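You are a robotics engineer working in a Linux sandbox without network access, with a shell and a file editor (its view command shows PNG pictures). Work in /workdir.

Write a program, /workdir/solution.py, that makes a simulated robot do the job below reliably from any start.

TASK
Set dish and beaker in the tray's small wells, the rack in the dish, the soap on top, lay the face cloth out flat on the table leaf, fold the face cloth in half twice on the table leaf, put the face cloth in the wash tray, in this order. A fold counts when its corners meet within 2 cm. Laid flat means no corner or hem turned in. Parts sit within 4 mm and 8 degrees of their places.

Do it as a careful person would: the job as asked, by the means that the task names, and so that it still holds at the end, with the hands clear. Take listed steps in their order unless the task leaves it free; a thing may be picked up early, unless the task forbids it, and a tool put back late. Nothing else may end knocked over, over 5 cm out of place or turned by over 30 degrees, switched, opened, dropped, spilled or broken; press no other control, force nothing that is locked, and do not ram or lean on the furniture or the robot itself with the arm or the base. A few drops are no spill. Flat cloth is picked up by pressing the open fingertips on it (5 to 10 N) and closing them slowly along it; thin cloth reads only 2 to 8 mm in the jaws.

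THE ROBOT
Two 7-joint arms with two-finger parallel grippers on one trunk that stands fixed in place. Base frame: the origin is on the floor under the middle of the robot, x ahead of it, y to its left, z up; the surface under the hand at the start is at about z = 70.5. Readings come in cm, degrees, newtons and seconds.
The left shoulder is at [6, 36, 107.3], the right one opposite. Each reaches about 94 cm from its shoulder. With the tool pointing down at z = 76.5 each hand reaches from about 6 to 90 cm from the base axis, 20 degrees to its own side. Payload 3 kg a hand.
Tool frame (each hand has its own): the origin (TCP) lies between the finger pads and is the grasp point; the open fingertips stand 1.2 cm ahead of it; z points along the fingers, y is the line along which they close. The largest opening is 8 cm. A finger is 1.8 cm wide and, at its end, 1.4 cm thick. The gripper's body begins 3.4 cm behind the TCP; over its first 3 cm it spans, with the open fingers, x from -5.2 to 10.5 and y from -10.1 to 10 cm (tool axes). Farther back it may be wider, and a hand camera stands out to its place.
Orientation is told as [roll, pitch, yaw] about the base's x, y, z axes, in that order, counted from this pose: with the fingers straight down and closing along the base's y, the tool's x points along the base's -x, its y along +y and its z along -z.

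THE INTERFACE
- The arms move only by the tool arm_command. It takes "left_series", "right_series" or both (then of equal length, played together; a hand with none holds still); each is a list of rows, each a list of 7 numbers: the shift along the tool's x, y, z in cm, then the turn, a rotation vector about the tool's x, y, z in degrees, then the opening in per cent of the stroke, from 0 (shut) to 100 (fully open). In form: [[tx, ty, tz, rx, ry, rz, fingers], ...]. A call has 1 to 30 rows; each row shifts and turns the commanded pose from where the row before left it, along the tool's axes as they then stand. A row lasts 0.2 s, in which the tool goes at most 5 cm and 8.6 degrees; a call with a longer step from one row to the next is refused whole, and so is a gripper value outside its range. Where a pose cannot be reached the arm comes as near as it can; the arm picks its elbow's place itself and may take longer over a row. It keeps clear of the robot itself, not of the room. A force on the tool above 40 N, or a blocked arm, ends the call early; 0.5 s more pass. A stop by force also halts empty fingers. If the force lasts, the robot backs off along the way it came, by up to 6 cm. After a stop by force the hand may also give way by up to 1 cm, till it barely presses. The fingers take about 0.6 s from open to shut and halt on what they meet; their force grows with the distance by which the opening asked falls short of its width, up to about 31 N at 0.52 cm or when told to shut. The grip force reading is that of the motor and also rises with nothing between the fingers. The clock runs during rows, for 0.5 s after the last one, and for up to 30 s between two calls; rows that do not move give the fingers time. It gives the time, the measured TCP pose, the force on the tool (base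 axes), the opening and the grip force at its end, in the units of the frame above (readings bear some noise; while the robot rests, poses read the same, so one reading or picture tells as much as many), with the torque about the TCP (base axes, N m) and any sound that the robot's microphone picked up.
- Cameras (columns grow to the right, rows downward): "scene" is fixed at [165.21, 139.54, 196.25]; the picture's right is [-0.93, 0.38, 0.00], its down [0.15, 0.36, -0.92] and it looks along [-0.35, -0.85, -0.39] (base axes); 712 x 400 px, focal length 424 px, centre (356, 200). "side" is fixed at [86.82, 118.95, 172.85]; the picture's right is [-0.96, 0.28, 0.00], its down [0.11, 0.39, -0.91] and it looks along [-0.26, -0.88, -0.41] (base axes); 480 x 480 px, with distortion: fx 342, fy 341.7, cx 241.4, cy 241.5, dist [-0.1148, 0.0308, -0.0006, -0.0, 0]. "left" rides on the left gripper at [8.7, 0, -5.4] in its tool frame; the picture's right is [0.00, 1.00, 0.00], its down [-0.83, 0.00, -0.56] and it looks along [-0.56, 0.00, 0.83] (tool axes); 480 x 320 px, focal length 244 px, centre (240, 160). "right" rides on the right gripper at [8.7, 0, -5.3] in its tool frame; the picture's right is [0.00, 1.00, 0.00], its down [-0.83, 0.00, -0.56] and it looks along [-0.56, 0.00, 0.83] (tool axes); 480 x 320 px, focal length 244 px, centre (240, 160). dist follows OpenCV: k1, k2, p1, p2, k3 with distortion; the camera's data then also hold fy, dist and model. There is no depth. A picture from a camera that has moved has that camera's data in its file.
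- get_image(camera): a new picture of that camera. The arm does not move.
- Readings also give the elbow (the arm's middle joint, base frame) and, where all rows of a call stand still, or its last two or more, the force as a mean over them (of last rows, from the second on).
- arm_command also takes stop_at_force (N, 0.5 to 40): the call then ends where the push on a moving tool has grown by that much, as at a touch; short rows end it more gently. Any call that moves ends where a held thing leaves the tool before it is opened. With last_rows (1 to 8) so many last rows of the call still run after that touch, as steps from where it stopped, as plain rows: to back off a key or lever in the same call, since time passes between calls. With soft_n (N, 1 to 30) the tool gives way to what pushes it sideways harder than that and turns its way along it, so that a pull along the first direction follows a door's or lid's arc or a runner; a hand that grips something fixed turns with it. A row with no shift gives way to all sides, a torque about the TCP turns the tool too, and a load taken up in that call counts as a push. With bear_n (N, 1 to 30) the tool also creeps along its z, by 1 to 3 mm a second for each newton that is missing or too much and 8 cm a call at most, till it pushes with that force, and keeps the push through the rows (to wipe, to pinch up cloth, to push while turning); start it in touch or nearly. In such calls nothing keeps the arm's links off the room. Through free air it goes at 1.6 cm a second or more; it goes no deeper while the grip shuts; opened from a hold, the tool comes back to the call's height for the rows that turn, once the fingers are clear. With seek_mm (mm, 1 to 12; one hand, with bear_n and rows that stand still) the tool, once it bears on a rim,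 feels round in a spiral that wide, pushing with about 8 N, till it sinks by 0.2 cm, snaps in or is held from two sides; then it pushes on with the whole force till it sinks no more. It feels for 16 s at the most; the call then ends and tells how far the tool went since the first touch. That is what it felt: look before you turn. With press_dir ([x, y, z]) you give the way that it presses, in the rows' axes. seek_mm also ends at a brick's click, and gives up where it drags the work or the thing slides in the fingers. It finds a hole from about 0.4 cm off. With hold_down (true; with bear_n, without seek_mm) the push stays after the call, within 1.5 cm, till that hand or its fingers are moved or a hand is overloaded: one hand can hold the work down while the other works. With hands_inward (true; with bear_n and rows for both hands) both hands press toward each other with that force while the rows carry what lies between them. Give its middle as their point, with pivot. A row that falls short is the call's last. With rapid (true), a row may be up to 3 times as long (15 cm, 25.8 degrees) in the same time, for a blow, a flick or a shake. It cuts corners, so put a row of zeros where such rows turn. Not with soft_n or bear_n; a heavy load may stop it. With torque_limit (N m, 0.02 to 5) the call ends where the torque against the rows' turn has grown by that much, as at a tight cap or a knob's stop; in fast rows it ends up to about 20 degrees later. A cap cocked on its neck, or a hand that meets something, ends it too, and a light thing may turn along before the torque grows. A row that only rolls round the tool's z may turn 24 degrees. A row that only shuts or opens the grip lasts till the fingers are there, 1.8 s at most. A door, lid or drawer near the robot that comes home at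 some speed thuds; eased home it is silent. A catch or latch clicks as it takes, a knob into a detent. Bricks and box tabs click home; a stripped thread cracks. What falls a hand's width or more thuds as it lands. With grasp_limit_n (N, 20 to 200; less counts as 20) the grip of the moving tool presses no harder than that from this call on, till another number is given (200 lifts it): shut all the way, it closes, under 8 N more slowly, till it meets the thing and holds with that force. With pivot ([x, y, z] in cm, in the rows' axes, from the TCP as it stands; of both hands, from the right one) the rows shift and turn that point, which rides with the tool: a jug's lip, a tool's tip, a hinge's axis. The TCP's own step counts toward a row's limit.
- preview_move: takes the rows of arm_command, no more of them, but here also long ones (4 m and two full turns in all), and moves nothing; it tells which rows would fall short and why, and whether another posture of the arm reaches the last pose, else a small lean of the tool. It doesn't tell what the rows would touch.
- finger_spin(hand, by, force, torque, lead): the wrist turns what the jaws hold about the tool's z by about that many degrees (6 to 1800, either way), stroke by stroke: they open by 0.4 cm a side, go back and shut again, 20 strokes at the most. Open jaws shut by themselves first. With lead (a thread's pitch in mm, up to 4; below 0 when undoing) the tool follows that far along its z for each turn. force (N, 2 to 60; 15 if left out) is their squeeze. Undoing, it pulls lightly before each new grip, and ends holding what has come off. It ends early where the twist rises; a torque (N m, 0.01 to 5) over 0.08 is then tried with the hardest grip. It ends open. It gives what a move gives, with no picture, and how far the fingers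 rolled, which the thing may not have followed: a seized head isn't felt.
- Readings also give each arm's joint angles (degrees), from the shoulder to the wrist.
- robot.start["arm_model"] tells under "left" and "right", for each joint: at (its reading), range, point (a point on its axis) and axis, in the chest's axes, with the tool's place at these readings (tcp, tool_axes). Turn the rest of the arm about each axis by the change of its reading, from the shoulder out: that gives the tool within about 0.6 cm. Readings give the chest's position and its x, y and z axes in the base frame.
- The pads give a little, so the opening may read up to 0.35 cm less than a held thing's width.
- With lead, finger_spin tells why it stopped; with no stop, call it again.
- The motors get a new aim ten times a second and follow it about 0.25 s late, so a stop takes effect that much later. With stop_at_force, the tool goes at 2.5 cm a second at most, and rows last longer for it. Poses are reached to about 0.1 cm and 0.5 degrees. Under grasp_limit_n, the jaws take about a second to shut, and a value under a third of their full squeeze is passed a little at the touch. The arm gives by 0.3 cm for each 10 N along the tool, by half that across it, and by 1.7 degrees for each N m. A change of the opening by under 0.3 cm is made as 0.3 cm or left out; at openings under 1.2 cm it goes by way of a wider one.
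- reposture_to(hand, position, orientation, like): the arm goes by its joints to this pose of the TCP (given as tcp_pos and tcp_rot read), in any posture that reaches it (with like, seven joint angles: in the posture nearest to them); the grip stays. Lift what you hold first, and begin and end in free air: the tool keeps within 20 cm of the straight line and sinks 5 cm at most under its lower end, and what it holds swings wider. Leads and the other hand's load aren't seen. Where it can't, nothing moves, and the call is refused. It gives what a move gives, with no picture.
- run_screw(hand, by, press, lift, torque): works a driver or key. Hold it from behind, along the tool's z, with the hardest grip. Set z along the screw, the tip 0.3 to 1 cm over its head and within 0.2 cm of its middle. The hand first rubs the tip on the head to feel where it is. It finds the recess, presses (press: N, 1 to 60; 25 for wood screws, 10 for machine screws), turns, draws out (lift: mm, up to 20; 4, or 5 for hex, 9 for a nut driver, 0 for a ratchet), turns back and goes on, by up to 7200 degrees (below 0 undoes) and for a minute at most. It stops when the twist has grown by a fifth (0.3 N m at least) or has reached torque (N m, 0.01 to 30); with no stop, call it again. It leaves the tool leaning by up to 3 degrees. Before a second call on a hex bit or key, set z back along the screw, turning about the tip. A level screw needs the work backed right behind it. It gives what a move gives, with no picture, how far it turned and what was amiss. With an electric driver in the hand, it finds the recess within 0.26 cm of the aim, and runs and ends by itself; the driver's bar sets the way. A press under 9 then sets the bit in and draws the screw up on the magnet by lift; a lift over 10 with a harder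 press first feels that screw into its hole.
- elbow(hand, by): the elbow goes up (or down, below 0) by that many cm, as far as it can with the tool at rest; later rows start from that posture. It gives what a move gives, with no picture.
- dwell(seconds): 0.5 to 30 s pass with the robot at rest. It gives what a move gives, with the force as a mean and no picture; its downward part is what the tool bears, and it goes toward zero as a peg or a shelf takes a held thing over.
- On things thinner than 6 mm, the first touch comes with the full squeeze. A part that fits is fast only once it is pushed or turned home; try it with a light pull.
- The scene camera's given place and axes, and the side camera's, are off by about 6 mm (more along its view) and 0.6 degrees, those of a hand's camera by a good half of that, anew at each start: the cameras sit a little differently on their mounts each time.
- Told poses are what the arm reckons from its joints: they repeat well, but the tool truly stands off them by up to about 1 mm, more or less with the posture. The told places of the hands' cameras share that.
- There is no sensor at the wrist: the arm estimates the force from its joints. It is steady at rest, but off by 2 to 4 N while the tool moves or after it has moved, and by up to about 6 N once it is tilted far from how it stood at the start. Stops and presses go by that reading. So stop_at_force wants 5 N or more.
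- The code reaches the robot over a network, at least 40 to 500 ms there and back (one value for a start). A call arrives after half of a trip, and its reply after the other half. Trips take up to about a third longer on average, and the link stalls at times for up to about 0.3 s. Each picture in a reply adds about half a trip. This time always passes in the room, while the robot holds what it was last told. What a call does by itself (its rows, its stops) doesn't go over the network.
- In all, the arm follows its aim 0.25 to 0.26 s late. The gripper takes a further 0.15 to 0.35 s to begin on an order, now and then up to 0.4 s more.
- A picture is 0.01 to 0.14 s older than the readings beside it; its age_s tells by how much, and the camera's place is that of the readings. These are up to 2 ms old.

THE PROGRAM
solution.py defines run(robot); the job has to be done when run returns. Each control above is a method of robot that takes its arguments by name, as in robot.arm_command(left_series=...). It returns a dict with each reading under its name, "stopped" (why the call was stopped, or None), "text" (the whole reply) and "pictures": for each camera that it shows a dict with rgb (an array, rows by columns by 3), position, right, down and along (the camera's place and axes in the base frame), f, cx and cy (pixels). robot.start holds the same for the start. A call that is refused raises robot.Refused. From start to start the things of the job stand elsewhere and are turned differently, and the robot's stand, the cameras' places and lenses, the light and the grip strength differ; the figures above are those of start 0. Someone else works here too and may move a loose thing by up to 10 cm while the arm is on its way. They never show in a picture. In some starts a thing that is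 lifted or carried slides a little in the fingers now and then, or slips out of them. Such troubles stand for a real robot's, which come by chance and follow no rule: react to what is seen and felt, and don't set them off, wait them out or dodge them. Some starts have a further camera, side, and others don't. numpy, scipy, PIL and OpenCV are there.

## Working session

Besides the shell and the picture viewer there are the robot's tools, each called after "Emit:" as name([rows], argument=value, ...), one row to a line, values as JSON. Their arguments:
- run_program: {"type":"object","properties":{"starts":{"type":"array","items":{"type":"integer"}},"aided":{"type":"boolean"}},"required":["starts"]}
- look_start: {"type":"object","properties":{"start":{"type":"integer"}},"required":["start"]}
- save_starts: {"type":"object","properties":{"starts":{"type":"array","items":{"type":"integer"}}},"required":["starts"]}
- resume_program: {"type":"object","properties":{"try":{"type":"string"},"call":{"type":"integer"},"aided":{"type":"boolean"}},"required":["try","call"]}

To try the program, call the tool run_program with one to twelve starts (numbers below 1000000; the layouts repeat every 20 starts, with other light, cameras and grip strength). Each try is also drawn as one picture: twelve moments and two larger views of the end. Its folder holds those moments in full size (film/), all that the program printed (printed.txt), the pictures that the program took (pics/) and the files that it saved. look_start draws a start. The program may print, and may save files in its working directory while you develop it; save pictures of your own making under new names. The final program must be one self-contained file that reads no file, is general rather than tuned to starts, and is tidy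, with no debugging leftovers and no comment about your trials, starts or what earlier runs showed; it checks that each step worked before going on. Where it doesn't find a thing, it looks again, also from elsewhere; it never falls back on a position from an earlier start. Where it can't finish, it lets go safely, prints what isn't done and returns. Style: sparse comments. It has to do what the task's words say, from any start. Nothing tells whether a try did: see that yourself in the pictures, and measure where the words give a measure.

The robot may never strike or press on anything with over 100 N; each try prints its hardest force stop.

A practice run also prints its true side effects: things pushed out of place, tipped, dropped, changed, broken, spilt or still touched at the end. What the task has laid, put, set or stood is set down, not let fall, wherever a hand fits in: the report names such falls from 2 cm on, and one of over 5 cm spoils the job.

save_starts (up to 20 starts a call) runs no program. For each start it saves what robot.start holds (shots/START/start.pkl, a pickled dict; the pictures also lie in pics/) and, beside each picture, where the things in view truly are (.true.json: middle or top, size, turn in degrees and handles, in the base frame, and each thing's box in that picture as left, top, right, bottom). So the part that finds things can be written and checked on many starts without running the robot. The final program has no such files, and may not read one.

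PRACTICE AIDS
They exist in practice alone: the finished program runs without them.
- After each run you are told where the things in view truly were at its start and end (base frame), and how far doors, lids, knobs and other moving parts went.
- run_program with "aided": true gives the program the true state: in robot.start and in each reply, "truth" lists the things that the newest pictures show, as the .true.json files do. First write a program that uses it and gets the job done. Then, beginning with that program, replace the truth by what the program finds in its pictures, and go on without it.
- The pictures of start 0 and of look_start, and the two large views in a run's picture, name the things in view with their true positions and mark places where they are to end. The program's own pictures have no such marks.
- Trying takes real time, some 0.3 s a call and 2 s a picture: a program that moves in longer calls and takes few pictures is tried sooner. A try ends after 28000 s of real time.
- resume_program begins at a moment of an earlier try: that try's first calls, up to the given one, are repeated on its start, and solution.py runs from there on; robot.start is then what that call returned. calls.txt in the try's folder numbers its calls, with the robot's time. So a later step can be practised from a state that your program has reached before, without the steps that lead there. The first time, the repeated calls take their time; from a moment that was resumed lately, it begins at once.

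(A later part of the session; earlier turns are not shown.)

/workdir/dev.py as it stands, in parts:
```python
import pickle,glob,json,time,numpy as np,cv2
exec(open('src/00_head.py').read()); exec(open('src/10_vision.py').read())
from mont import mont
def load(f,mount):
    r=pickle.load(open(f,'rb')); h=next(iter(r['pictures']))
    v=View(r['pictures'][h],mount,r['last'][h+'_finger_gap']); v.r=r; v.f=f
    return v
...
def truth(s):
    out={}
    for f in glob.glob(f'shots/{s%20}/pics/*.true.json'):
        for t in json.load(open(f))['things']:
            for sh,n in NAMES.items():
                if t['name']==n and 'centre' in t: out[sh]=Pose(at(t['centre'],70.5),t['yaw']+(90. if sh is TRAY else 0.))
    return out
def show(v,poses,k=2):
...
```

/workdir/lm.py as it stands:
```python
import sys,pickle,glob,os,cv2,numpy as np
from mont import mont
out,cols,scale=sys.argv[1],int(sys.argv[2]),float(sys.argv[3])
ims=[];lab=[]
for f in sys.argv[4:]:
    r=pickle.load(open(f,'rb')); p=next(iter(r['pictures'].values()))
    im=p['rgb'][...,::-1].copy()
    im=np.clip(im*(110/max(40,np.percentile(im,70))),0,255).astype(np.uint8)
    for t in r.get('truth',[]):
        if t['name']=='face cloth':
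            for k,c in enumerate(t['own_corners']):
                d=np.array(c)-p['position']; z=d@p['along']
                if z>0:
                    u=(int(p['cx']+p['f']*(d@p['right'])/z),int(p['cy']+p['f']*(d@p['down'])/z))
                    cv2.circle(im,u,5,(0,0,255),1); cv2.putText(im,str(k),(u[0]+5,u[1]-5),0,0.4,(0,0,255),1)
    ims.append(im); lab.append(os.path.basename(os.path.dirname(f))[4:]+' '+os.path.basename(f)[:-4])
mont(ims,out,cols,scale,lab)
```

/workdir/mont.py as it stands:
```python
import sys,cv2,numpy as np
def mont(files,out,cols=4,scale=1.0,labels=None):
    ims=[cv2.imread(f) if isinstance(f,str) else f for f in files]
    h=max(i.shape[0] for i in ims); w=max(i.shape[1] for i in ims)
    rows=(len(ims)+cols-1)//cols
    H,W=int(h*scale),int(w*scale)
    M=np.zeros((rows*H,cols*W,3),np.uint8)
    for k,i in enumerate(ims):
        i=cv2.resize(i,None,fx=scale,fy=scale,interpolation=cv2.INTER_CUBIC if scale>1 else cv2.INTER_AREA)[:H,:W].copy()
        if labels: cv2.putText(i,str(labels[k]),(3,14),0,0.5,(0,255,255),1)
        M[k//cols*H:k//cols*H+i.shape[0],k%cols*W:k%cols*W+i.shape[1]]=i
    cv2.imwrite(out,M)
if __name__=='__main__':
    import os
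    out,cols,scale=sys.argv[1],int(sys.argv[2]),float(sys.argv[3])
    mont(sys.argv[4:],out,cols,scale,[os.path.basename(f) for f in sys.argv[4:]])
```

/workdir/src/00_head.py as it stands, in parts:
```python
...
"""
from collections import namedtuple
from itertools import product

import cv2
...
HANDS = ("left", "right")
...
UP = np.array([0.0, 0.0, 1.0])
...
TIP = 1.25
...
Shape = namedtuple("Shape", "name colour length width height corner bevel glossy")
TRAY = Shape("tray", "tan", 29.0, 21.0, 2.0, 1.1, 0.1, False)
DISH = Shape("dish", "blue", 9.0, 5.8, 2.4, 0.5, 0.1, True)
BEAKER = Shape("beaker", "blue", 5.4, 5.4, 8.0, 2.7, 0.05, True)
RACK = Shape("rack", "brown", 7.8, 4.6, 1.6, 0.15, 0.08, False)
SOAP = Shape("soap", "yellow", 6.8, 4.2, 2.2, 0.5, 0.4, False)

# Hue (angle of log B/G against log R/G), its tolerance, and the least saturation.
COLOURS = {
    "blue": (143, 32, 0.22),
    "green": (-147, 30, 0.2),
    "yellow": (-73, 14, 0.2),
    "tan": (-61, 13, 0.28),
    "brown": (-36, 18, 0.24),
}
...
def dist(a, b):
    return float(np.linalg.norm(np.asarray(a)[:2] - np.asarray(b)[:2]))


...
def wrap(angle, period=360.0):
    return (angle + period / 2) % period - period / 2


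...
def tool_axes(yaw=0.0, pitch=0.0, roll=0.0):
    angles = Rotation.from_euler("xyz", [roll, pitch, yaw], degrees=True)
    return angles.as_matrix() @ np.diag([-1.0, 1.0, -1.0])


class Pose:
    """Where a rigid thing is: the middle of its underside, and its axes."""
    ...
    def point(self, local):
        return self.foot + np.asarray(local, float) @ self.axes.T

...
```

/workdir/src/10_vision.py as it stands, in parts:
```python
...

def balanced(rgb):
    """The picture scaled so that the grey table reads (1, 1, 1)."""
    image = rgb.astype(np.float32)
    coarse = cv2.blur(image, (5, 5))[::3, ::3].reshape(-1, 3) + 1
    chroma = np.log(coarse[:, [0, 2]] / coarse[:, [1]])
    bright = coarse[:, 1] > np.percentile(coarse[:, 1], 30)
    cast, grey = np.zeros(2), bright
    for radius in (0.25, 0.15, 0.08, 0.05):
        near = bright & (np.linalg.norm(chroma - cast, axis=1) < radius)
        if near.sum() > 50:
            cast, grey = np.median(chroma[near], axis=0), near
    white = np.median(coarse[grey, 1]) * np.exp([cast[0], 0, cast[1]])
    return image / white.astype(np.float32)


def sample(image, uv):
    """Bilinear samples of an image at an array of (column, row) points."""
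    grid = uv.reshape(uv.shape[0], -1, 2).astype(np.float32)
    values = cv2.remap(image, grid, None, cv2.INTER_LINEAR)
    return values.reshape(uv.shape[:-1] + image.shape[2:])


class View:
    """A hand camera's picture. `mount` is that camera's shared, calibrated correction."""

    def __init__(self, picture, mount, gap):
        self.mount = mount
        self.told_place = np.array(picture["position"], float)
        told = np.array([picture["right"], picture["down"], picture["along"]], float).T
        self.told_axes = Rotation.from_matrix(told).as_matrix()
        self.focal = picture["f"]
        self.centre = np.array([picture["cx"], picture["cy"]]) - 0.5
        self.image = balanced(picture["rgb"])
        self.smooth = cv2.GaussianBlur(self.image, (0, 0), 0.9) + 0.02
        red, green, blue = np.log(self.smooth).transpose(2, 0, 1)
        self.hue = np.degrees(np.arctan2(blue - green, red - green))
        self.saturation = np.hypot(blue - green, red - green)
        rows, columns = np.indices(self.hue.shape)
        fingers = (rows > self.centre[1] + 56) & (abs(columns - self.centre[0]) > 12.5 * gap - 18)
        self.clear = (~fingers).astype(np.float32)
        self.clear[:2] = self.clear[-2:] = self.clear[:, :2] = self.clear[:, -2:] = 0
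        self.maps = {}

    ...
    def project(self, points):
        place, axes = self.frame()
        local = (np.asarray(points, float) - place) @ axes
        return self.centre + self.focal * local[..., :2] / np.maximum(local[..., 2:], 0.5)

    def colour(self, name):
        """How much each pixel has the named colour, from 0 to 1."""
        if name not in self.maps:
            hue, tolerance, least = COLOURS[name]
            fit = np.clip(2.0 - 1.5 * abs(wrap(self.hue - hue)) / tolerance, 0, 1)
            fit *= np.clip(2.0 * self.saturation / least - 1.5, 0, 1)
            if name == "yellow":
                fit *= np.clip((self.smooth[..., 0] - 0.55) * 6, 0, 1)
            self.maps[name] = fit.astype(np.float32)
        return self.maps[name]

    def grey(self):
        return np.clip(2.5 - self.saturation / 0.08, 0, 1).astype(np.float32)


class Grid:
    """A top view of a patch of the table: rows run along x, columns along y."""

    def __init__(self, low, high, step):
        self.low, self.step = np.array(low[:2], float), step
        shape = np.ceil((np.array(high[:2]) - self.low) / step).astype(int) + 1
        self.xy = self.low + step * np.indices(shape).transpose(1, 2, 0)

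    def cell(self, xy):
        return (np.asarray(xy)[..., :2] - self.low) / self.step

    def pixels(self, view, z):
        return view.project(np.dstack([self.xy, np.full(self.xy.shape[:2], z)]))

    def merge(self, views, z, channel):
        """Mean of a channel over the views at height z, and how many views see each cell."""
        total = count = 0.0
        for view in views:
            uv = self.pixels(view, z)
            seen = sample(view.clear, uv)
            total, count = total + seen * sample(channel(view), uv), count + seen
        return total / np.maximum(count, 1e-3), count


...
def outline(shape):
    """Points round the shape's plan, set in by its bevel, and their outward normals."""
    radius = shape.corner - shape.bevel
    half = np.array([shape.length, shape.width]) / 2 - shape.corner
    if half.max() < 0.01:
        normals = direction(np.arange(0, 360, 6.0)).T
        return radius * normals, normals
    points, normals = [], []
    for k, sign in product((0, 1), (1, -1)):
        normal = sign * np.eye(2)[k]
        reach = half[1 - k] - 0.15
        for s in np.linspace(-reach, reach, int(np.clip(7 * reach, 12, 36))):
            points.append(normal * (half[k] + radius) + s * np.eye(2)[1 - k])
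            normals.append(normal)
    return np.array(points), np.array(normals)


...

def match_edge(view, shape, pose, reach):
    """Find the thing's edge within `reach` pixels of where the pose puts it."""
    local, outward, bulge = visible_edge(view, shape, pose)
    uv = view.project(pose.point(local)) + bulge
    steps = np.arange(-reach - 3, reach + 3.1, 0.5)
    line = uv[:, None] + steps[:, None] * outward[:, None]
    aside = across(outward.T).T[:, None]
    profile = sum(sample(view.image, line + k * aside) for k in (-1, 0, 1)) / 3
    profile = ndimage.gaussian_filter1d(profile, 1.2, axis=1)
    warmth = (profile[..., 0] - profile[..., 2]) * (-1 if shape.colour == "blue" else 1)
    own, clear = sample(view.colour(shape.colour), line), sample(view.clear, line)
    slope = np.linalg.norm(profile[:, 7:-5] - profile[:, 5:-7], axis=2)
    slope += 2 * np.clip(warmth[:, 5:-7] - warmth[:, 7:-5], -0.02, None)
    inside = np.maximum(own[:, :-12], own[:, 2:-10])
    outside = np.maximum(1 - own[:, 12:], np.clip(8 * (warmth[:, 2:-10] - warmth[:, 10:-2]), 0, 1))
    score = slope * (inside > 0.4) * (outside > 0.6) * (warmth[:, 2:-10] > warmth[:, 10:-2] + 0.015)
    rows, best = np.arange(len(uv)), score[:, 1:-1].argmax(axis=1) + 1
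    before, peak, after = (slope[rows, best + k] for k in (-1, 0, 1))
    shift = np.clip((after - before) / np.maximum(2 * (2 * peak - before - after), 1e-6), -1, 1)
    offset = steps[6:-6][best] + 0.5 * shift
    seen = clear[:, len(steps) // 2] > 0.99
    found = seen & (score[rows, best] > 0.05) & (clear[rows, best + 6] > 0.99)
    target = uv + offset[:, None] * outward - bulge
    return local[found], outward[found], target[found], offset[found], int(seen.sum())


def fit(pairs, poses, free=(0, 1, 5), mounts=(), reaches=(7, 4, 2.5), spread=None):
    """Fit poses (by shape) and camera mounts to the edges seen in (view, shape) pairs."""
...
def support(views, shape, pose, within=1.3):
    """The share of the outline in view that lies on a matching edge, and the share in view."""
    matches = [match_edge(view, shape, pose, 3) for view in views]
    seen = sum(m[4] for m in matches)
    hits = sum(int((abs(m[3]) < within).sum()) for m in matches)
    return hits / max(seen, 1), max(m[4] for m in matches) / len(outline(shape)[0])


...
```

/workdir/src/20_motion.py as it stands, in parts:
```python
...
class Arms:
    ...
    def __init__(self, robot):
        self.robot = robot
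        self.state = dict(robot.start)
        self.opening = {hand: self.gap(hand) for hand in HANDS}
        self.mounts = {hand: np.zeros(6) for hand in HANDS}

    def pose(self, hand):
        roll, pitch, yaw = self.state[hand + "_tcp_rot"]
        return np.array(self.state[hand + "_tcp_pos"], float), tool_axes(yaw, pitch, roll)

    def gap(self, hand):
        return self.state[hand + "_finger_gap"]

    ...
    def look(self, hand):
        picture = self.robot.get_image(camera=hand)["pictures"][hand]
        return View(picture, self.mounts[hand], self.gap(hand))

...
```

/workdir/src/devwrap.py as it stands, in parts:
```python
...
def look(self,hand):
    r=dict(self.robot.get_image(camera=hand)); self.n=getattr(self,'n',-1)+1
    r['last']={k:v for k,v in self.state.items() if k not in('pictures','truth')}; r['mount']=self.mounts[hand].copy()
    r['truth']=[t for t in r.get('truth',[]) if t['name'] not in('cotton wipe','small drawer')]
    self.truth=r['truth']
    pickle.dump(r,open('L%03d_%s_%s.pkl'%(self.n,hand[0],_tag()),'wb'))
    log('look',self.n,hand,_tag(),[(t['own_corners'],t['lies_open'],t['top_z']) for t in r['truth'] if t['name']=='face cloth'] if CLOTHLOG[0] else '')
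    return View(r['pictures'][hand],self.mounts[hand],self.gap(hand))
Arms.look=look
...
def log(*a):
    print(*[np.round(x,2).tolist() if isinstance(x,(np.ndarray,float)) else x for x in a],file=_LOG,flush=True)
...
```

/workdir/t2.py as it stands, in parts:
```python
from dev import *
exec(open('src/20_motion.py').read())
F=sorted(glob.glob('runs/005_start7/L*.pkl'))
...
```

View /workdir/v/a.png

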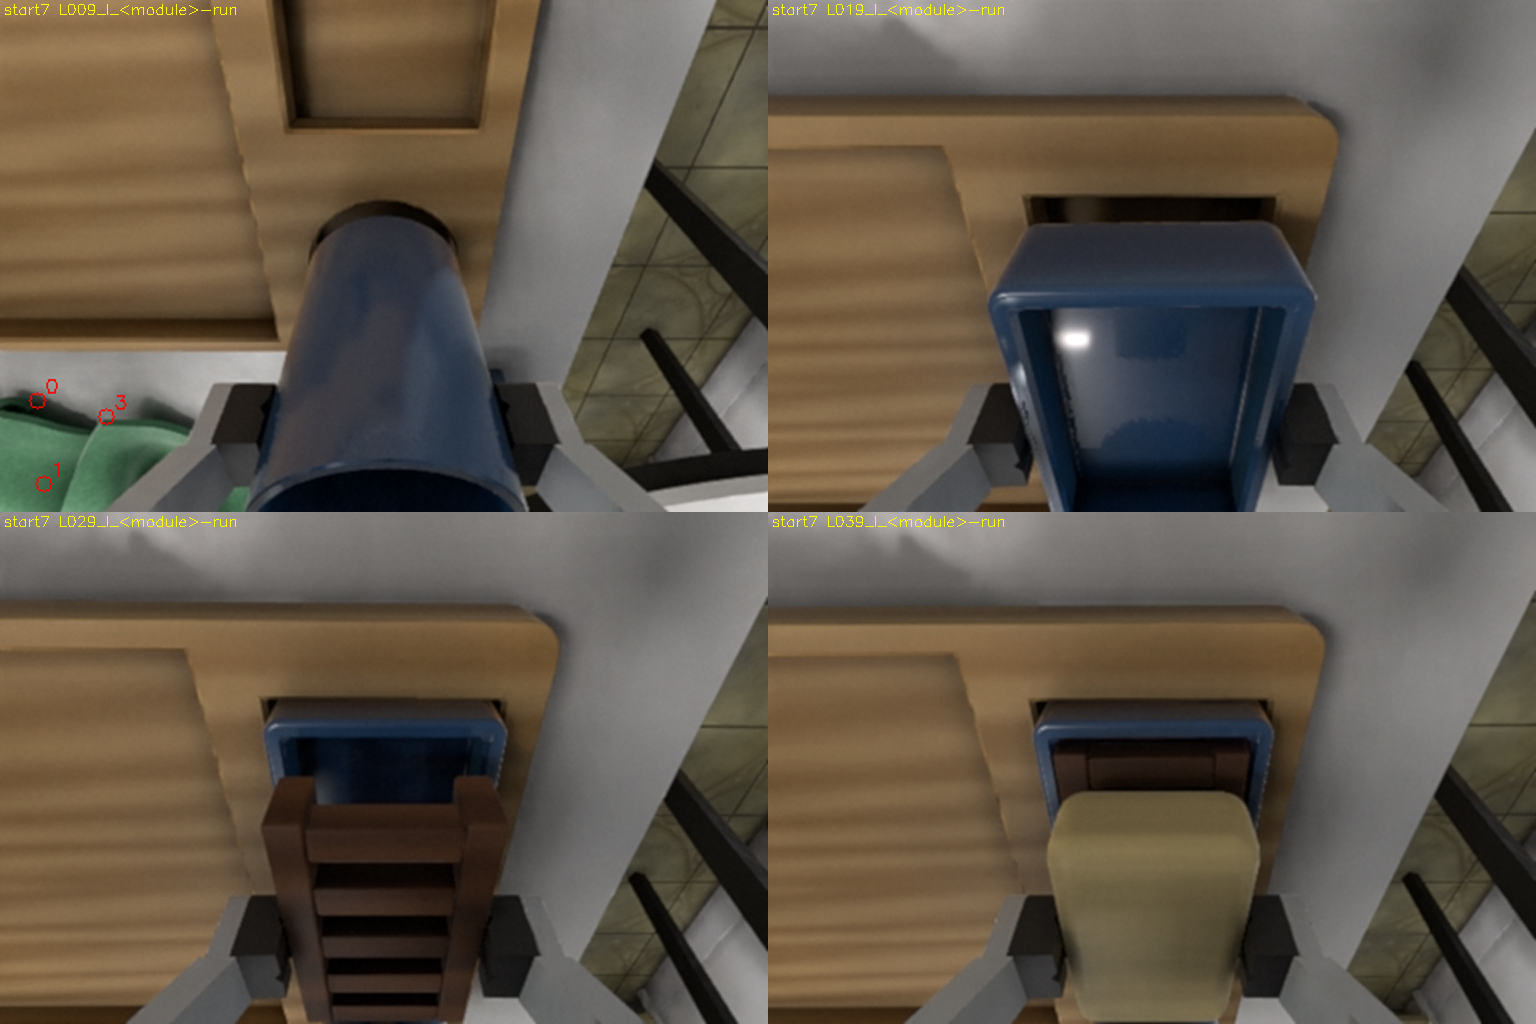

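```bash
cd /workdir && cat > t4.py <<'E'
from dev import *
for d in ['005_start7','005_start5','003_start9']:
    out=[]
    for f in sorted(glob.glob(f'runs/{d}/L*.pkl'))[:44:3]:
        r=pickle.load(open(f,'rb')); p=next(iter(r['pictures'].values())); im=p['rgb'].astype(float)
        b=balanced(p['rgb']); w=im.sum((0,1))/b.sum((0,1))
        out.append('%d(%.2f,%.2f)'%(w[1],np.log(w[0]/w[1]),np.log(w[2]/w[1])))
    print(d,*out)
E
python3 t4.py; grep -v "^look" runs/005_start5/log.txt | cut -c1-190 | sed -n 1,45p
```

```text
005_start7 133(0.01,-0.01) 112(0.01,-0.01) 75(0.01,-0.01) 98(0.01,-0.01) 98(0.01,-0.01) 87(0.01,-0.01) 97(0.02,-0.01) 101(0.02,-0.02) 119(0.01,-0.01) 88(0.01,-0.01) 94(0.02,-0.02) 108(0.02,-0.01) 84(0.01,-0.02) 100(0.02,-0.02) 110(0.02,-0.02)
005_start5 126(-0.06,0.04) 106(-0.06,0.04) 77(-0.07,0.04) 74(-0.06,0.04) 77(-0.06,0.04) 75(-0.06,0.05) 73(-0.05,0.04) 78(-0.05,0.04) 85(-0.06,0.04) 70(-0.06,0.04) 86(-0.06,0.04) 118(-0.06,0.04) 75(-0.06,0.03) 85(-0.06,0.04) 83(-0.06,0.04)
003_start9 103(-0.07,0.08) 114(-0.05,0.06) 105(-0.07,0.07)
  t2 travel-move 8  ('r', [41.96, -49.94, 102.01], [0.0, 0.0, 0.0], [-0.3, -0.7, 0.2], 8.0) ('l', [66.74, 15.13, 110.06], [0.1, 33.1, 0.0], [1.1, -4.1, -0.3], 8.0) 
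  t5 travel-move 6  ('l', [61.02, 26.5, 92.46], [-0.1, 20.3, -0.1], [0.0, -2.8, -0.7], 8.0) 
  t8 travel-move 13  ('l', [54.5, 23.99, 92.42], [0.4, 20.0, -89.7], [0.6, -0.2, -1.6], 8.0) 
  t11 travel-move 12  ('l', [61.24, 27.29, 96.04], [-0.1, 5.0, -170.1], [-2.3, -0.7, -1.1], 8.0) 
  t15 travel-move 12  ('l', [60.49, 9.17, 85.52], [-0.2, -0.1, -89.7], [-0.7, -0.6, -0.3], 8.0) 
  t16 run-move 3  ('l', [60.5, 9.26, 80.94], [0.2, 0.2, -90.3], [0.4, -0.9, 1.1], 6.4) 
  t19 run-move 9 {'stop_at_force': 7} ('l', [60.55, 9.3, 76.76], [0.0, -0.3, -90.0], [-0.2, -1.1, 0.1], 6.4) 
  t21 run-grip 5  ('l', [60.52, 9.29, 76.75], [0.1, -0.3, -90.0], [-0.9, -1.3, 0.2], 5.31) 
  t24 run-move 11  ('l', [64.86, 20.84, 81.28], [0.0, 0.1, -90.0], [0.1, -1.4, -1.4], 5.31) 
  t25 run-move 3  ('l', [64.82, 20.77, 79.77], [0.0, 0.1, -90.0], [1.0, -1.5, -0.6], 5.31) 
  t28 run-move 10 {'stop_at_force': 6} ('l', [64.84, 20.74, 77.37], [0.0, 0.1, -90.0], [-1.3, -1.5, 1.0], 5.31) 
  t29 run-grip 3  ('l', [64.85, 20.72, 77.36], [-0.2, -0.1, -90.0], [-0.8, -1.2, -0.5], 6.4) 
  t31 shift-move 2  ('l', [64.87, 20.77, 80.32], [-0.3, -0.1, -90.0], [1.5, -1.4, -0.7], 6.4) 
  t32 shift-move 3  ('l', [64.82, 20.81, 86.34], [-0.2, -0.1, -90.0], [0.8, -1.5, -1.2], 8.0) 
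  t34 travel-move 5  ('l', [68.98, 9.3, 79.94], [0.0, -0.2, -94.0], [-0.4, -0.8, 0.1], 8.0) 
  t36 run-move 3  ('l', [68.97, 9.38, 75.34], [0.3, 0.1, -94.1], [0.2, -1.3, 1.1], 6.8) 
  t37 run-move 5 {'stop_at_force': 7} ('l', [69.04, 9.35, 72.93], [-0.2, -0.2, -94.1], [0.4, -1.6, 0.5], 6.8) 
  t40 run-grip 5  ('l', [69.01, 9.33, 72.92], [-0.3, -0.1, -94.1], [0.4, -1.0, 0.6], 5.78) 
  t43 run-move 14  ('l', [64.73, 30.57, 77.54], [0.1, 0.2, -89.8], [-0.4, -2.6, -1.0], 5.78) 
  t45 run-move 3  ('l', [64.93, 30.42, 75.89], [0.0, 0.2, -89.8], [-0.1, -1.6, -1.5], 5.78) 
  t47 run-move 9 {'stop_at_force': 6} ('l', [64.85, 30.55, 73.82], [0.2, -0.3, -90.2], [0.2, -1.3, -1.0], 5.78) 
  t49 run-grip 3  ('l', [64.89, 30.57, 73.86], [-0.2, -0.5, -90.2], [-0.8, -1.9, 0.4], 6.76) 
  t50 shift-move 2  ('l', [64.77, 30.53, 76.75], [-0.2, -0.5, -90.2], [0.6, -0.9, -1.8], 6.76) 
  t52 shift-move 3  ('l', [64.74, 30.52, 82.88], [0.3, -0.3, -90.2], [-0.3, -1.2, -1.1], 7.98) 
  t55 travel-move 12  ('l', [67.49, -9.68, 78.98], [-0.2, 0.0, -86.9], [-0.1, -0.7, -0.2], 7.98) 
  t57 run-move 2  ('l', [67.34, -9.56, 74.53], [-0.2, 0.0, -86.9], [-0.7, -1.1, 1.0], 5.56) 
  t58 run-move 5 {'stop_at_force': 7} ('l', [67.35, -9.58, 72.52], [-0.2, 0.0, -87.0], [-0.7, -2.8, -0.2], 5.56) 
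  t61 run-grip 5  ('l', [67.32, -9.62, 72.53], [-0.1, 0.1, -87.0], [-0.1, -1.2, -1.1], 4.51) 
  t63 run-move 20  ('l', [67.01, -5.17, 82.95], [0.3, -0.1, -87.4], [0.2, -2.4, -0.6], 0.38) stopped in row 6 (left hand): the held thing left the tool; the commanded pose is now the 
  t72 run-move 38  ('l', [65.62, 27.62, 79.06], [1.1, -0.2, -90.0], [-1.1, -0.8, 1.5], 0.0) stopped in row 7 (left hand): the force on the tool passed its limit at 45 N (the readings
  t73 run-move 21 {'stop_at_force': 6} ('l', [65.66, 27.66, 79.09], [1.2, -0.3, -90.0], [-1.5, -1.7, 1.3], 0.0) stopped in row 3 (left hand): the force on the tool changed by as much as was 
  t75 run-grip 3  ('l', [65.63, 27.62, 79.01], [1.2, -0.2, -90.0], [0.3, -1.4, -0.3], 5.61) 
  t76 shift-move 2  ('l', [65.63, 27.65, 81.95], [1.1, -0.3, -90.0], [0.7, -2.4, -0.2], 5.61) 
  t78 shift-move 3  ('l', [65.6, 27.6, 88.03], [1.2, -0.3, -90.0], [-0.3, -2.9, -0.6], 8.0) 
  t81 travel-move 11  ('l', [59.77, -10.74, 79.7], [-0.1, 0.0, -97.8], [0.4, -1.0, 0.6], 8.0) 
  t82 run-move 3  ('l', [59.86, -10.65, 75.19], [-0.1, 0.0, -98.3], [1.7, -0.5, 0.1], 5.21) 
  t84 run-move 6 {'stop_at_force': 7} ('l', [59.78, -10.77, 72.55], [-0.1, 0.0, -97.8], [-0.6, -2.1, 1.0], 5.21) 
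  t86 run-grip 5  ('l', [59.8, -10.76, 72.57], [-0.1, 0.0, -97.8], [-0.5, -2.1, 0.9], 4.16) 
  t91 run-move 21  ('l', [65.36, 30.47, 80.5], [0.8, 0.5, -90.0], [-1.1, -0.9, -1.6], 4.16) stopped in row 21 (left hand): the force on the tool passed its limit at 42 N (the reading
  t93 run-move 5  ('l', [65.65, 30.57, 79.99], [1.2, 0.8, -89.9], [0.5, -1.2, -2.1], 4.18) stopped in row 4 (left hand): the force on the tool passed its limit at 49 N (the readings
  t95 run-move 20 {'stop_at_force': 6} ('l', [65.64, 30.48, 79.79], [1.1, 0.8, -89.9], [0.3, -2.0, 0.4], 4.18) stopped in row 4 (left hand): the force on the tool changed by as much as was a
  t96 run-grip 3  ('l', [65.6, 30.52, 79.8], [1.1, 0.8, -89.9], [-0.1, -1.8, -0.6], 5.17) 
  t98 shift-move 2  ('l', [65.63, 30.49, 82.76], [1.1, 0.8, -89.9], [-0.7, -1.3, -1.6], 5.17) 
  t99 shift-move 3  ('l', [65.7, 30.5, 88.78], [1.2, 0.8, -89.9], [-1.1, -1.6, -0.4], 7.98) 
```

```bash
cd /workdir && python3 lm.py v/a.png 4 0.8 runs/005_start5/L02[4-9]* runs/005_start5/L03[4-5]*; cat runs/005_start5/printed.txt | tail -22 | cut -c1-400
```

```text
[54.46567895 26.49687364 70.5       ] -0.013142581940739546 [-0.01258927 -0.21433654 -0.35537013 -0.42120773 -0.21682561 -0.3281204 ]
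beaker [-0.02446996  0.04447406  0.        ]
end 77.35 [64.84 20.74 77.37] [-1.3 -1.5  1. ] 5.31
dish [-0.01069833 -0.08229959  0.        ]
end 73.85 [64.85 30.55 73.82] [ 0.2 -1.3 -1. ] 5.78
rack [-0.03224004  0.10877896  0.        ]
end 74.85 [65.66 27.66 79.09] [-1.5 -1.7  1.3] 0.0
soap [-0.00472705 -0.03070131  0.        ]
end 75.14999999999999 [65.64 30.48 79.79] [ 0.3 -2.   0.4] 4.18
```

View /workdir/v/a.png

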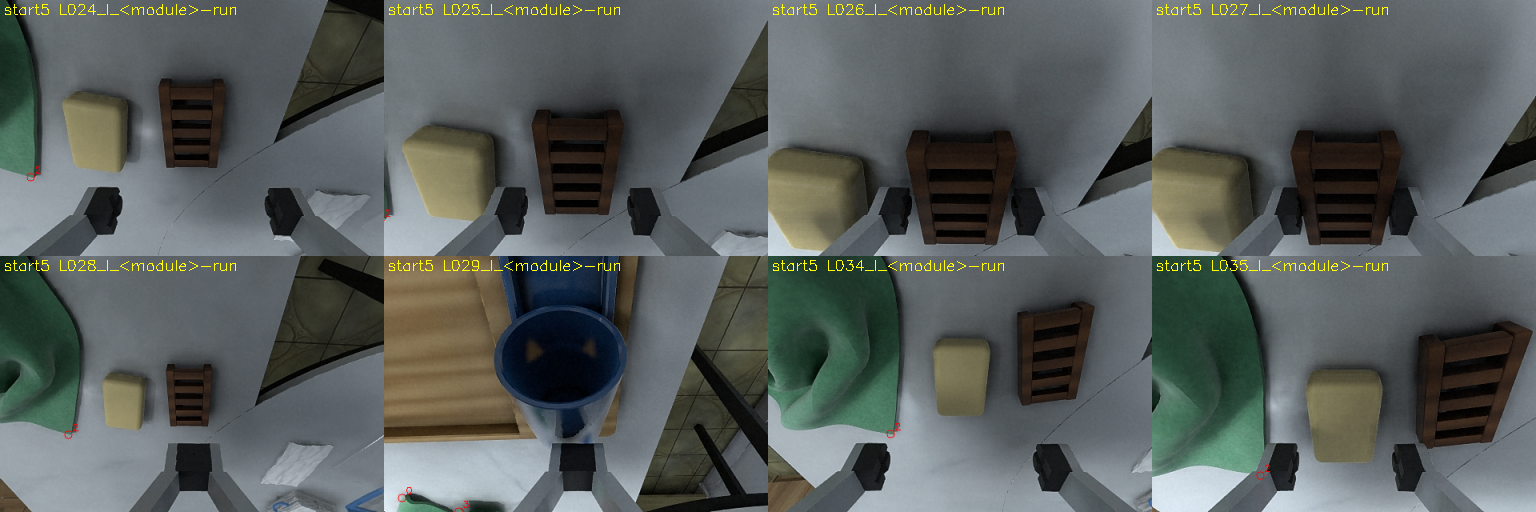

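```bash
cd /workdir && cat > t4.py <<'E'
from dev import *
m=np.zeros(6)
for f,pts in [('005_start7/L039',dict(soaptop=(240,260),soapwall=(240,183),soapside=(180,220),tan=(60,150),tan2=(230,100),tanwall=(200,68),tandark=(100,310),rack=(240,158),dishrim=(240,137),dishwall=(240,125))),('005_start7/L029',dict(rack=(175,220),rackend=(183,172),slat=(240,205))),('005_start7/L019',dict(wall=(240,160),rim=(240,185),hole=(240,130),floor=(240,250))),('005_start7/L009',dict(wall=(240,150),wall2=(210,200),wall3=(270,200),hole=(240,130),rectfloor=(240,40),rectwall=(240,76))),('005_start5/L026',dict(soap=(50,240),soap2=(95,230),soap3=(50,192),rack=(190,200),rack2=(240,192)))]:
    v=load(glob.glob(f'runs/{f}*')[0],m)
    print(f,*['%s(%.2f,%.2f|h%d s%.2f L%.2f)'%(k,*np.log(v.smooth[y,x,[0,2]]/v.smooth[y,x,1]),v.hue[y,x],v.saturation[y,x],v.smooth[y,x].mean()) for k,(x,y) in pts.items()])
E
python3 t4.py
cat > t5.py <<'E'
from dev import *
for s in range(20):
    T=truth(s); t=T[TRAY].foot
    b=t+(10.4,-5.7,0)
    print(s,t[:2],*['%s(%.0f,%.0f,%d)'%(k.name[:2],*(p.foot-t)[:2],wrap(p.yaw,180)) for k,p in T.items() if k is not TRAY],'seatdist',*['%.0f'%dist(T[k].foot,b) for k in(RACK,SOAP) if k in T])
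E
python3 t5.py
```

```text
005_start7/L039 soaptop(0.09,-0.30|h-73 s0.31 L0.77) soapwall(0.11,-0.38|h-73 s0.40 L0.74) soapside(0.10,-0.35|h-73 s0.37 L0.92) tan(0.19,-0.34|h-61 s0.39 L0.92) tan2(0.23,-0.39|h-59 s0.45 L0.67) tanwall(0.18,-0.33|h-60 s0.38 L0.68) tandark(0.01,-0.02|h-76 s0.02 L0.92) rack(0.31,-0.26|h-39 s0.40 L0.26) dishrim(-0.30,0.30|h135 s0.43 L0.46) dishwall(0.08,-0.04|h-24 s0.09 L0.37)
005_start7/L029 rack(0.36,-0.28|h-37 s0.46 L0.34) rackend(0.43,-0.45|h-46 s0.62 L0.34) slat(0.35,-0.26|h-36 s0.44 L0.34)
005_start7/L019 wall(-0.07,0.20|h109 s0.21 L0.43) rim(-0.46,0.37|h141 s0.59 L0.52) hole(0.35,-0.45|h-52 s0.58 L0.10) floor(-0.19,0.26|h126 s0.32 L0.57)
005_start7/L009 wall(-0.06,0.16|h110 s0.17 L0.41) wall2(-0.13,0.21|h120 s0.25 L0.43) wall3(-0.22,0.24|h133 s0.33 L0.50) hole(0.32,-0.51|h-58 s0.61 L0.13) rectfloor(0.25,-0.43|h-59 s0.50 L0.63) rectwall(0.31,-0.54|h-60 s0.62 L0.36)
005_start5/L026 soap(0.11,-0.33|h-72 s0.35 L1.13) soap2(0.10,-0.35|h-73 s0.36 L0.69) soap3(0.08,-0.34|h-76 s0.35 L0.61) rack(0.37,-0.34|h-41 s0.50 L0.32) rack2(0.41,-0.36|h-41 s0.54 L0.24)
0 [59.5 31.5] di(15,-27,-24) ra(10,-45,6) so(6,-26,-89) be(12,-16,84) seatdist 39 20
1 [59.5 31.5] di(15,-24,-85) ra(8,-40,-35) so(6,-26,77) be(2,-16,89) seatdist 35 21
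2 [49.5 36.5] di(10,-25,3) ra(16,-37,53) so(3,-41,-13) be(6,-17,87) seatdist 32 36
3 [59.5 31.5] di(14,-19,84) ra(13,-32,49) so(2,-45,-15) be(3,-16,-84) seatdist 26 40
4 [54.5 16.5] di(14,-22,77) ra(12,-45,17) so(6,-32,76) be(2,-16,78) seatdist 40 26
5 [54.5 26.5] di(14,-17,86) ra(13,-36,-87) so(5,-37,82) be(6,-17,82) seatdist 31 32
6 [59.5 36.5] di(14,-23,-90) ra(4,-45,-31) so(6,-25,-69) be(1,-15,-88) seatdist 40 20
7 [59.5 31.5] di(15,-19,-83) ra(9,-41,80) so(6,-30,-69) be(5,-20,-82) seatdist 36 24
8 [59.5 21.5] di(13,-22,89) ra(12,-42,31) so(5,-30,85) be(5,-16,86) seatdist 37 25
9 [59.5 21.5] di(15,-18,-87) ra(12,-32,88) so(5,-49,-16) be(6,-22,72) seatdist 26 44
10 [44.5 26.5] di(15,-19,83) ra(6,-20,-71) so(6,-31,68) be(4,-41,-90) seatdist 15 26
11 [49.5 16.5] di(15,-18,-89) ra(11,-31,82) so(4,-40,-80) be(8,-22,86) seatdist 26 35
12 [54.5 36.5] di(15,-21,-83) ra(-0,-46,21) so(5,-25,-89) be(4,-16,81) seatdist 42 20
13 [44.5 16.5] di(15,-17,-80) ra(-1,-44,1) so(11,-27,-14) be(3,-17,79) seatdist 41 21
14 [44.5 36.5] di(15,-17,87) ra(17,-32,-71) so(8,-33,78) be(5,-18,-73) seatdist 27 28
15 [44.5 16.5] di(14,-17,-89) ra(7,-28,35) so(2,-46,-31) be(5,-16,81) seatdist 23 41
16 [49.5 26.5] di(14,-18,-84) ra(9,-37,25) so(6,-26,-89) be(6,-16,81) seatdist 32 21
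17 [49.5 36.5] di(14,-23,-79) ra(6,-43,-66) so(6,-26,-87) be(4,-17,86) seatdist 38 21
18 [54.5 26.5] di(16,-21,-87) ra(12,-31,-9) so(2,-45,59) be(6,-18,-89) seatdist 26 40
19 [64.5 31.5] di(15,-20,-81) ra(7,-49,-87) so(6,-27,-89) be(2,-16,77) seatdist 44 22
```

```bash
cd /workdir && python3 - <<'E'
import re
p='src/00_head.py'; s=open(p).read()
s=s.replace('''from collections import namedtuple
''','''from collections import namedtuple
from copy import copy
''')
s=s.replace('''SOAP = Shape("soap", "yellow", 6.8, 4.2, 2.2, 0.5, 0.4, False)
''','''SOAP = Shape("soap", "yellow", 6.8, 4.2, 2.2, 0.5, 0.4, False)
OBLONG_WELL = Shape("oblong well", "hole", 9.2, 6.0, 1.4, 0.1, 0.0, True)
ROUND_WELL = Shape("round well", "hole", 5.6, 5.6, 1.4, 2.8, 0.0, True)
''')
s=s.replace('''"yellow": (-73, 14, 0.2),''','''"yellow": (-74, 11, 0.2),''').replace('''"brown": (-36, 18, 0.24),''','''"brown": (-37, 17, 0.24),''')
open(p,'w').write(s)

p='src/10_vision.py'; s=open(p).read()
a=s.index('def balanced'); b=s.index('def sample')
s=s[:a]+'''class Camera:
    """What is learnt about a hand camera: its mount's error and its colour cast."""

    def __init__(self):
        self.mount = np.zeros(6)
        self.cast = None

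    def balanced(self, rgb):
        """The picture scaled so that the grey table reads (1, 1, 1)."""
        image = rgb.astype(np.float32)
        coarse = cv2.blur(image, (5, 5))[::3, ::3].reshape(-1, 3) + 1
        chroma = np.log(coarse[:, [0, 2]] / coarse[:, [1]])
        grey = bright = coarse[:, 1] > np.percentile(coarse[:, 1], 30)
        cast = np.zeros(2) if self.cast is None else self.cast
        for radius in (0.25, 0.15, 0.08, 0.05) if self.cast is None else (0.06,):
            near = bright & (np.linalg.norm(chroma - cast, axis=1) < radius)
            if near.sum() > 300:
                cast, grey = np.median(chroma[near], axis=0), near
        self.cast = cast if self.cast is None else 0.8 * self.cast + 0.2 * cast
        white = np.median(coarse[grey, 1]) * np.exp([self.cast[0], 0, self.cast[1]])
        return image / white.astype(np.float32)


'''+s[b:]
s=s.replace('''    """A hand camera's picture. `mount` is that camera's shared, calibrated correction."""

    def __init__(self, picture, mount, gap):
        self.mount = mount
''','''    """A hand camera's picture; it follows later corrections of that camera's mount."""

    def __init__(self, picture, camera, gap):
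        self.mount = camera.mount
''').replace('balanced(picture["rgb"])','camera.balanced(picture["rgb"])')
a=s.index('    def colour(self'); b=s.index('class Grid')
s=s[:a]+'''    def colour(self, name):
        """How much each pixel has the named colour, from 0 to 1."""
        if name not in self.maps:
            if name == "grey":
                match = 2.5 - self.saturation / 0.08
            elif name == "cool":
                match = 1.2 - 4 * np.log(self.smooth[..., 0] / self.smooth[..., 2])
            else:
                hue, tolerance, least = COLOURS[name]
                match = np.clip(2.0 - 1.5 * abs(wrap(self.hue - hue)) / tolerance, 0, 1)
                match *= np.clip(2.0 * self.saturation / least - 1.5, 0, 1)
            if name == "yellow":
                match *= np.clip((self.smooth[..., 0] - 0.4) * 6, 0, 1)
            self.maps[name] = np.clip(match, 0, 1).astype(np.float32)
        return self.maps[name]

    def without(self, shape, pose):
        """This view, with what the thing hides left out."""
        plan = outline(shape)[0] * 1.12
        body = np.vstack([np.c_[plan, np.full(len(plan), z)] for z in (0, shape.height)])
        hull = cv2.convexHull(self.project(pose.point(body)).astype(np.int32))
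        view = copy(self)
        view.clear = cv2.fillConvexPoly(self.clear.copy(), hull, 0)
        return view


'''+s[b:]
s=s.replace('''        for s in np.linspace(-reach, reach, int(np.clip(7 * reach, 12, 36))):
''','''        spots = np.linspace(-reach, reach, int(np.clip(7 * reach, 12, 36)))
        if shape is RACK and k == 0:
            # Only the runners reach the rack's ends.
            spots = np.outer((1, -1), np.linspace(1.7, reach, 5)).ravel()
        for s in spots:
''')
a=s.index('    warmth = (profile'); b=s.index('    rows, best = ')
s=s[:a]+'''    slope, plausible = edge_strength(view, shape, line, profile)
    score, clear = slope * plausible, sample(view.clear, line)
'''+s[b:]
s=s.replace('''def match_edge(''','''def edge_strength(view, shape, line, profile):
    """Along lines that run outward: the contrast, and where the colours suit the thing's edge."""
    def change(values, gap):
        return values[:, 6 + gap:values.shape[1] - 6 + gap] - values[:, 6 - gap:-6 - gap]

    if shape.colour == "hole":
        light = np.log(profile.sum(axis=2) + 0.3)
        return change(light, 1), (sample(view.colour("tan"), line)[:, 12:] > 0.4) & (change(light, 5) > 0.15)
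    own = sample(view.colour(shape.colour), line)
    slope = np.linalg.norm(change(profile, 1), axis=2)
    inside, outside = np.maximum(own[:, :-12], own[:, 2:-10]) > 0.4, own[:, 12:] < 0.4
    if shape.colour in ("blue", "tan"):
        warmth = (profile[..., 0] - profile[..., 2]) * (1 if shape.colour == "tan" else -1)
        slope += 2 * np.clip(-change(warmth, 1), -0.02, None)
        outside = (outside & (change(warmth, 4) < -0.015)) | (change(warmth, 4) < -0.075)
    return slope, inside & outside


def match_edge(''')
open(p,'w').write(s)
p='src/20_motion.py'; s=open(p).read()
s=s.replace('self.mounts = {hand: np.zeros(6) for hand in HANDS}','self.cameras = {hand: Camera() for hand in HANDS}').replace('View(picture, self.mounts[hand], self.gap(hand))','View(picture, self.cameras[hand], self.gap(hand))')
open(p,'w').write(s)
p='src/devwrap.py'; s=open(p).read()
s=s.replace("r['mount']=self.mounts[hand].copy()","r['mount']=self.cameras[hand].mount.copy(); r['cast']=self.cameras[hand].cast").replace("self.mounts[hand],self.gap","self.cameras[hand],self.gap")
open(p,'w').write(s)
p='dev.py'; s=open(p).read()
s=s.replace('''def load(f,mount):
    r=pickle.load(open(f,'rb')); h=next(iter(r['pictures']))
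    v=View(r['pictures'][h],mount,''','''def load(f,mount=None):
    if not f.endswith('.pkl'): f=glob.glob('runs/'+f+'*.pkl')[0]
    r=pickle.load(open(f,'rb')); h=next(iter(r['pictures']))
    cam=Camera(); cam.mount=r['mount'] if mount is None else mount; cam.cast=r.get('cast')
    v=View(r['pictures'][h],cam,''')
s+='''def tool(v):
    h=next(iter(v.r['pictures'])); l=v.r['last']; ro,pi,ya=l[h+'_tcp_rot']
    return np.array(l[h+'_tcp_pos']),tool_axes(ya,pi,ro)
'''
open(p,'w').write(s)
E
cat > t4.py <<'E'
from dev import *
np.set_printoptions(precision=2,suppress=True)
ims=[]
for st,fs in ((7,['L009','L019','L029','L039']),(5,['L009','L019'])):
  T=truth(st); tray=T[TRAY]
  for f,s,bite in zip(fs,(BEAKER,DISH,RACK,SOAP),(3,1.2,.85,1.4)):
    v=load(f'005_start{st}/{f}'); p,ax=tool(v)
    guess=Pose(p-UP*(s.height-bite+TIP),-90.)
    hs=s._replace(colour='cool',glossy=False) if s.glossy else s
    h=fit([(v,hs)],{hs:guess},free=(0,1,2,5),spread=(.3,.05,.05,1,1,.5),reaches=(10,5,3))[hs]
    w=v.without(s,h)
    t=fit([(w,TRAY)],{TRAY:tray},spread=(.3,.3,1,1,1,.5))[TRAY]
    loc=(10.4,-5.7,.6) if s is BEAKER else (10.4,4.04,.6)
    ts={BEAKER:ROUND_WELL,DISH:OBLONG_WELL}.get(s,DISH)
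    g=Pose(t.point(loc),90.)
    q=fit([(w,ts)],{ts:g},spread=(.1,.1,1,1,1,.5),reaches=(5,3))[ts]
    print(st,s.name,'held',h.foot-guess.foot,round(h.yaw+90,1),np.round(support([v],hs,h),2),'tray',t.foot-tray.foot,round(t.yaw,2),np.round(support([w],TRAY,t),2),'seat',q.foot-g.foot,round(q.yaw-90,1),np.round(support([w],ts,q),2),'miss',(h.foot-q.foot)[:2])
    im=show(v,{hs:h}); im2=show(w,{TRAY:t,ts:q}); ims.append(np.where((im2==(0,0,255)).all(2)[...,None]|(im2==(0,255,255)).all(2)[...,None],im2,im)[:500,100:860])
mont(ims,'v/a.png',2,1)
E
python3 t4.py
```

```text
7 beaker held [ 0.09 -0.12  0.  ] 0.0 [0.91 0.38] tray [ 0.13 -0.    0.  ] -0.1 [1.   0.14] seat [-0.04 -0.08  0.  ] -0.0 [1.   0.27] miss [0.05 0.04]
7 dish held [ 0.16  0.   -0.  ] 0.8 [0.86 0.26] tray [0.11 0.05 0.  ] 0.0 [1.   0.15] seat [-0.   -0.05  0.  ] -0.1 [0.89 0.19] miss [0.07 0.04]
7 rack held [ 0.14 -0.04  0.19] 0.6 [0.93 0.2 ] tray [0.13 0.05 0.  ] 0.08 [1.   0.17] seat [ 0.04 -0.04  0.  ] 0.3 [1.   0.23] miss [ 0.04 -0.04]
7 soap held [-0.    0.04 -0.  ] 0.0 [1.   0.19] tray [0.11 0.04 0.  ] -0.02 [1.   0.21] seat [ 0.04 -0.05  0.  ] 0.2 [0.68 0.45] miss [-0.12  0.1 ]
5 beaker held [ 0.04 -0.1   0.  ] 0.0 [0.88 0.42] tray [ 0.04 -0.08  0.  ] -0.1 [1.   0.27] seat [-0.05 -0.    0.  ] -0.0 [1.  0.3] miss [-0.03 -0.03]
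5 dish held [ 0.09 -0.   -0.  ] -0.1 [0.86 0.26] tray [ 0.03 -0.    0.  ] -0.15 [1.   0.16] seat [ 0.06 -0.01  0.  ] -0.5 [1.   0.21] miss [ 0.01 -0.08]
```

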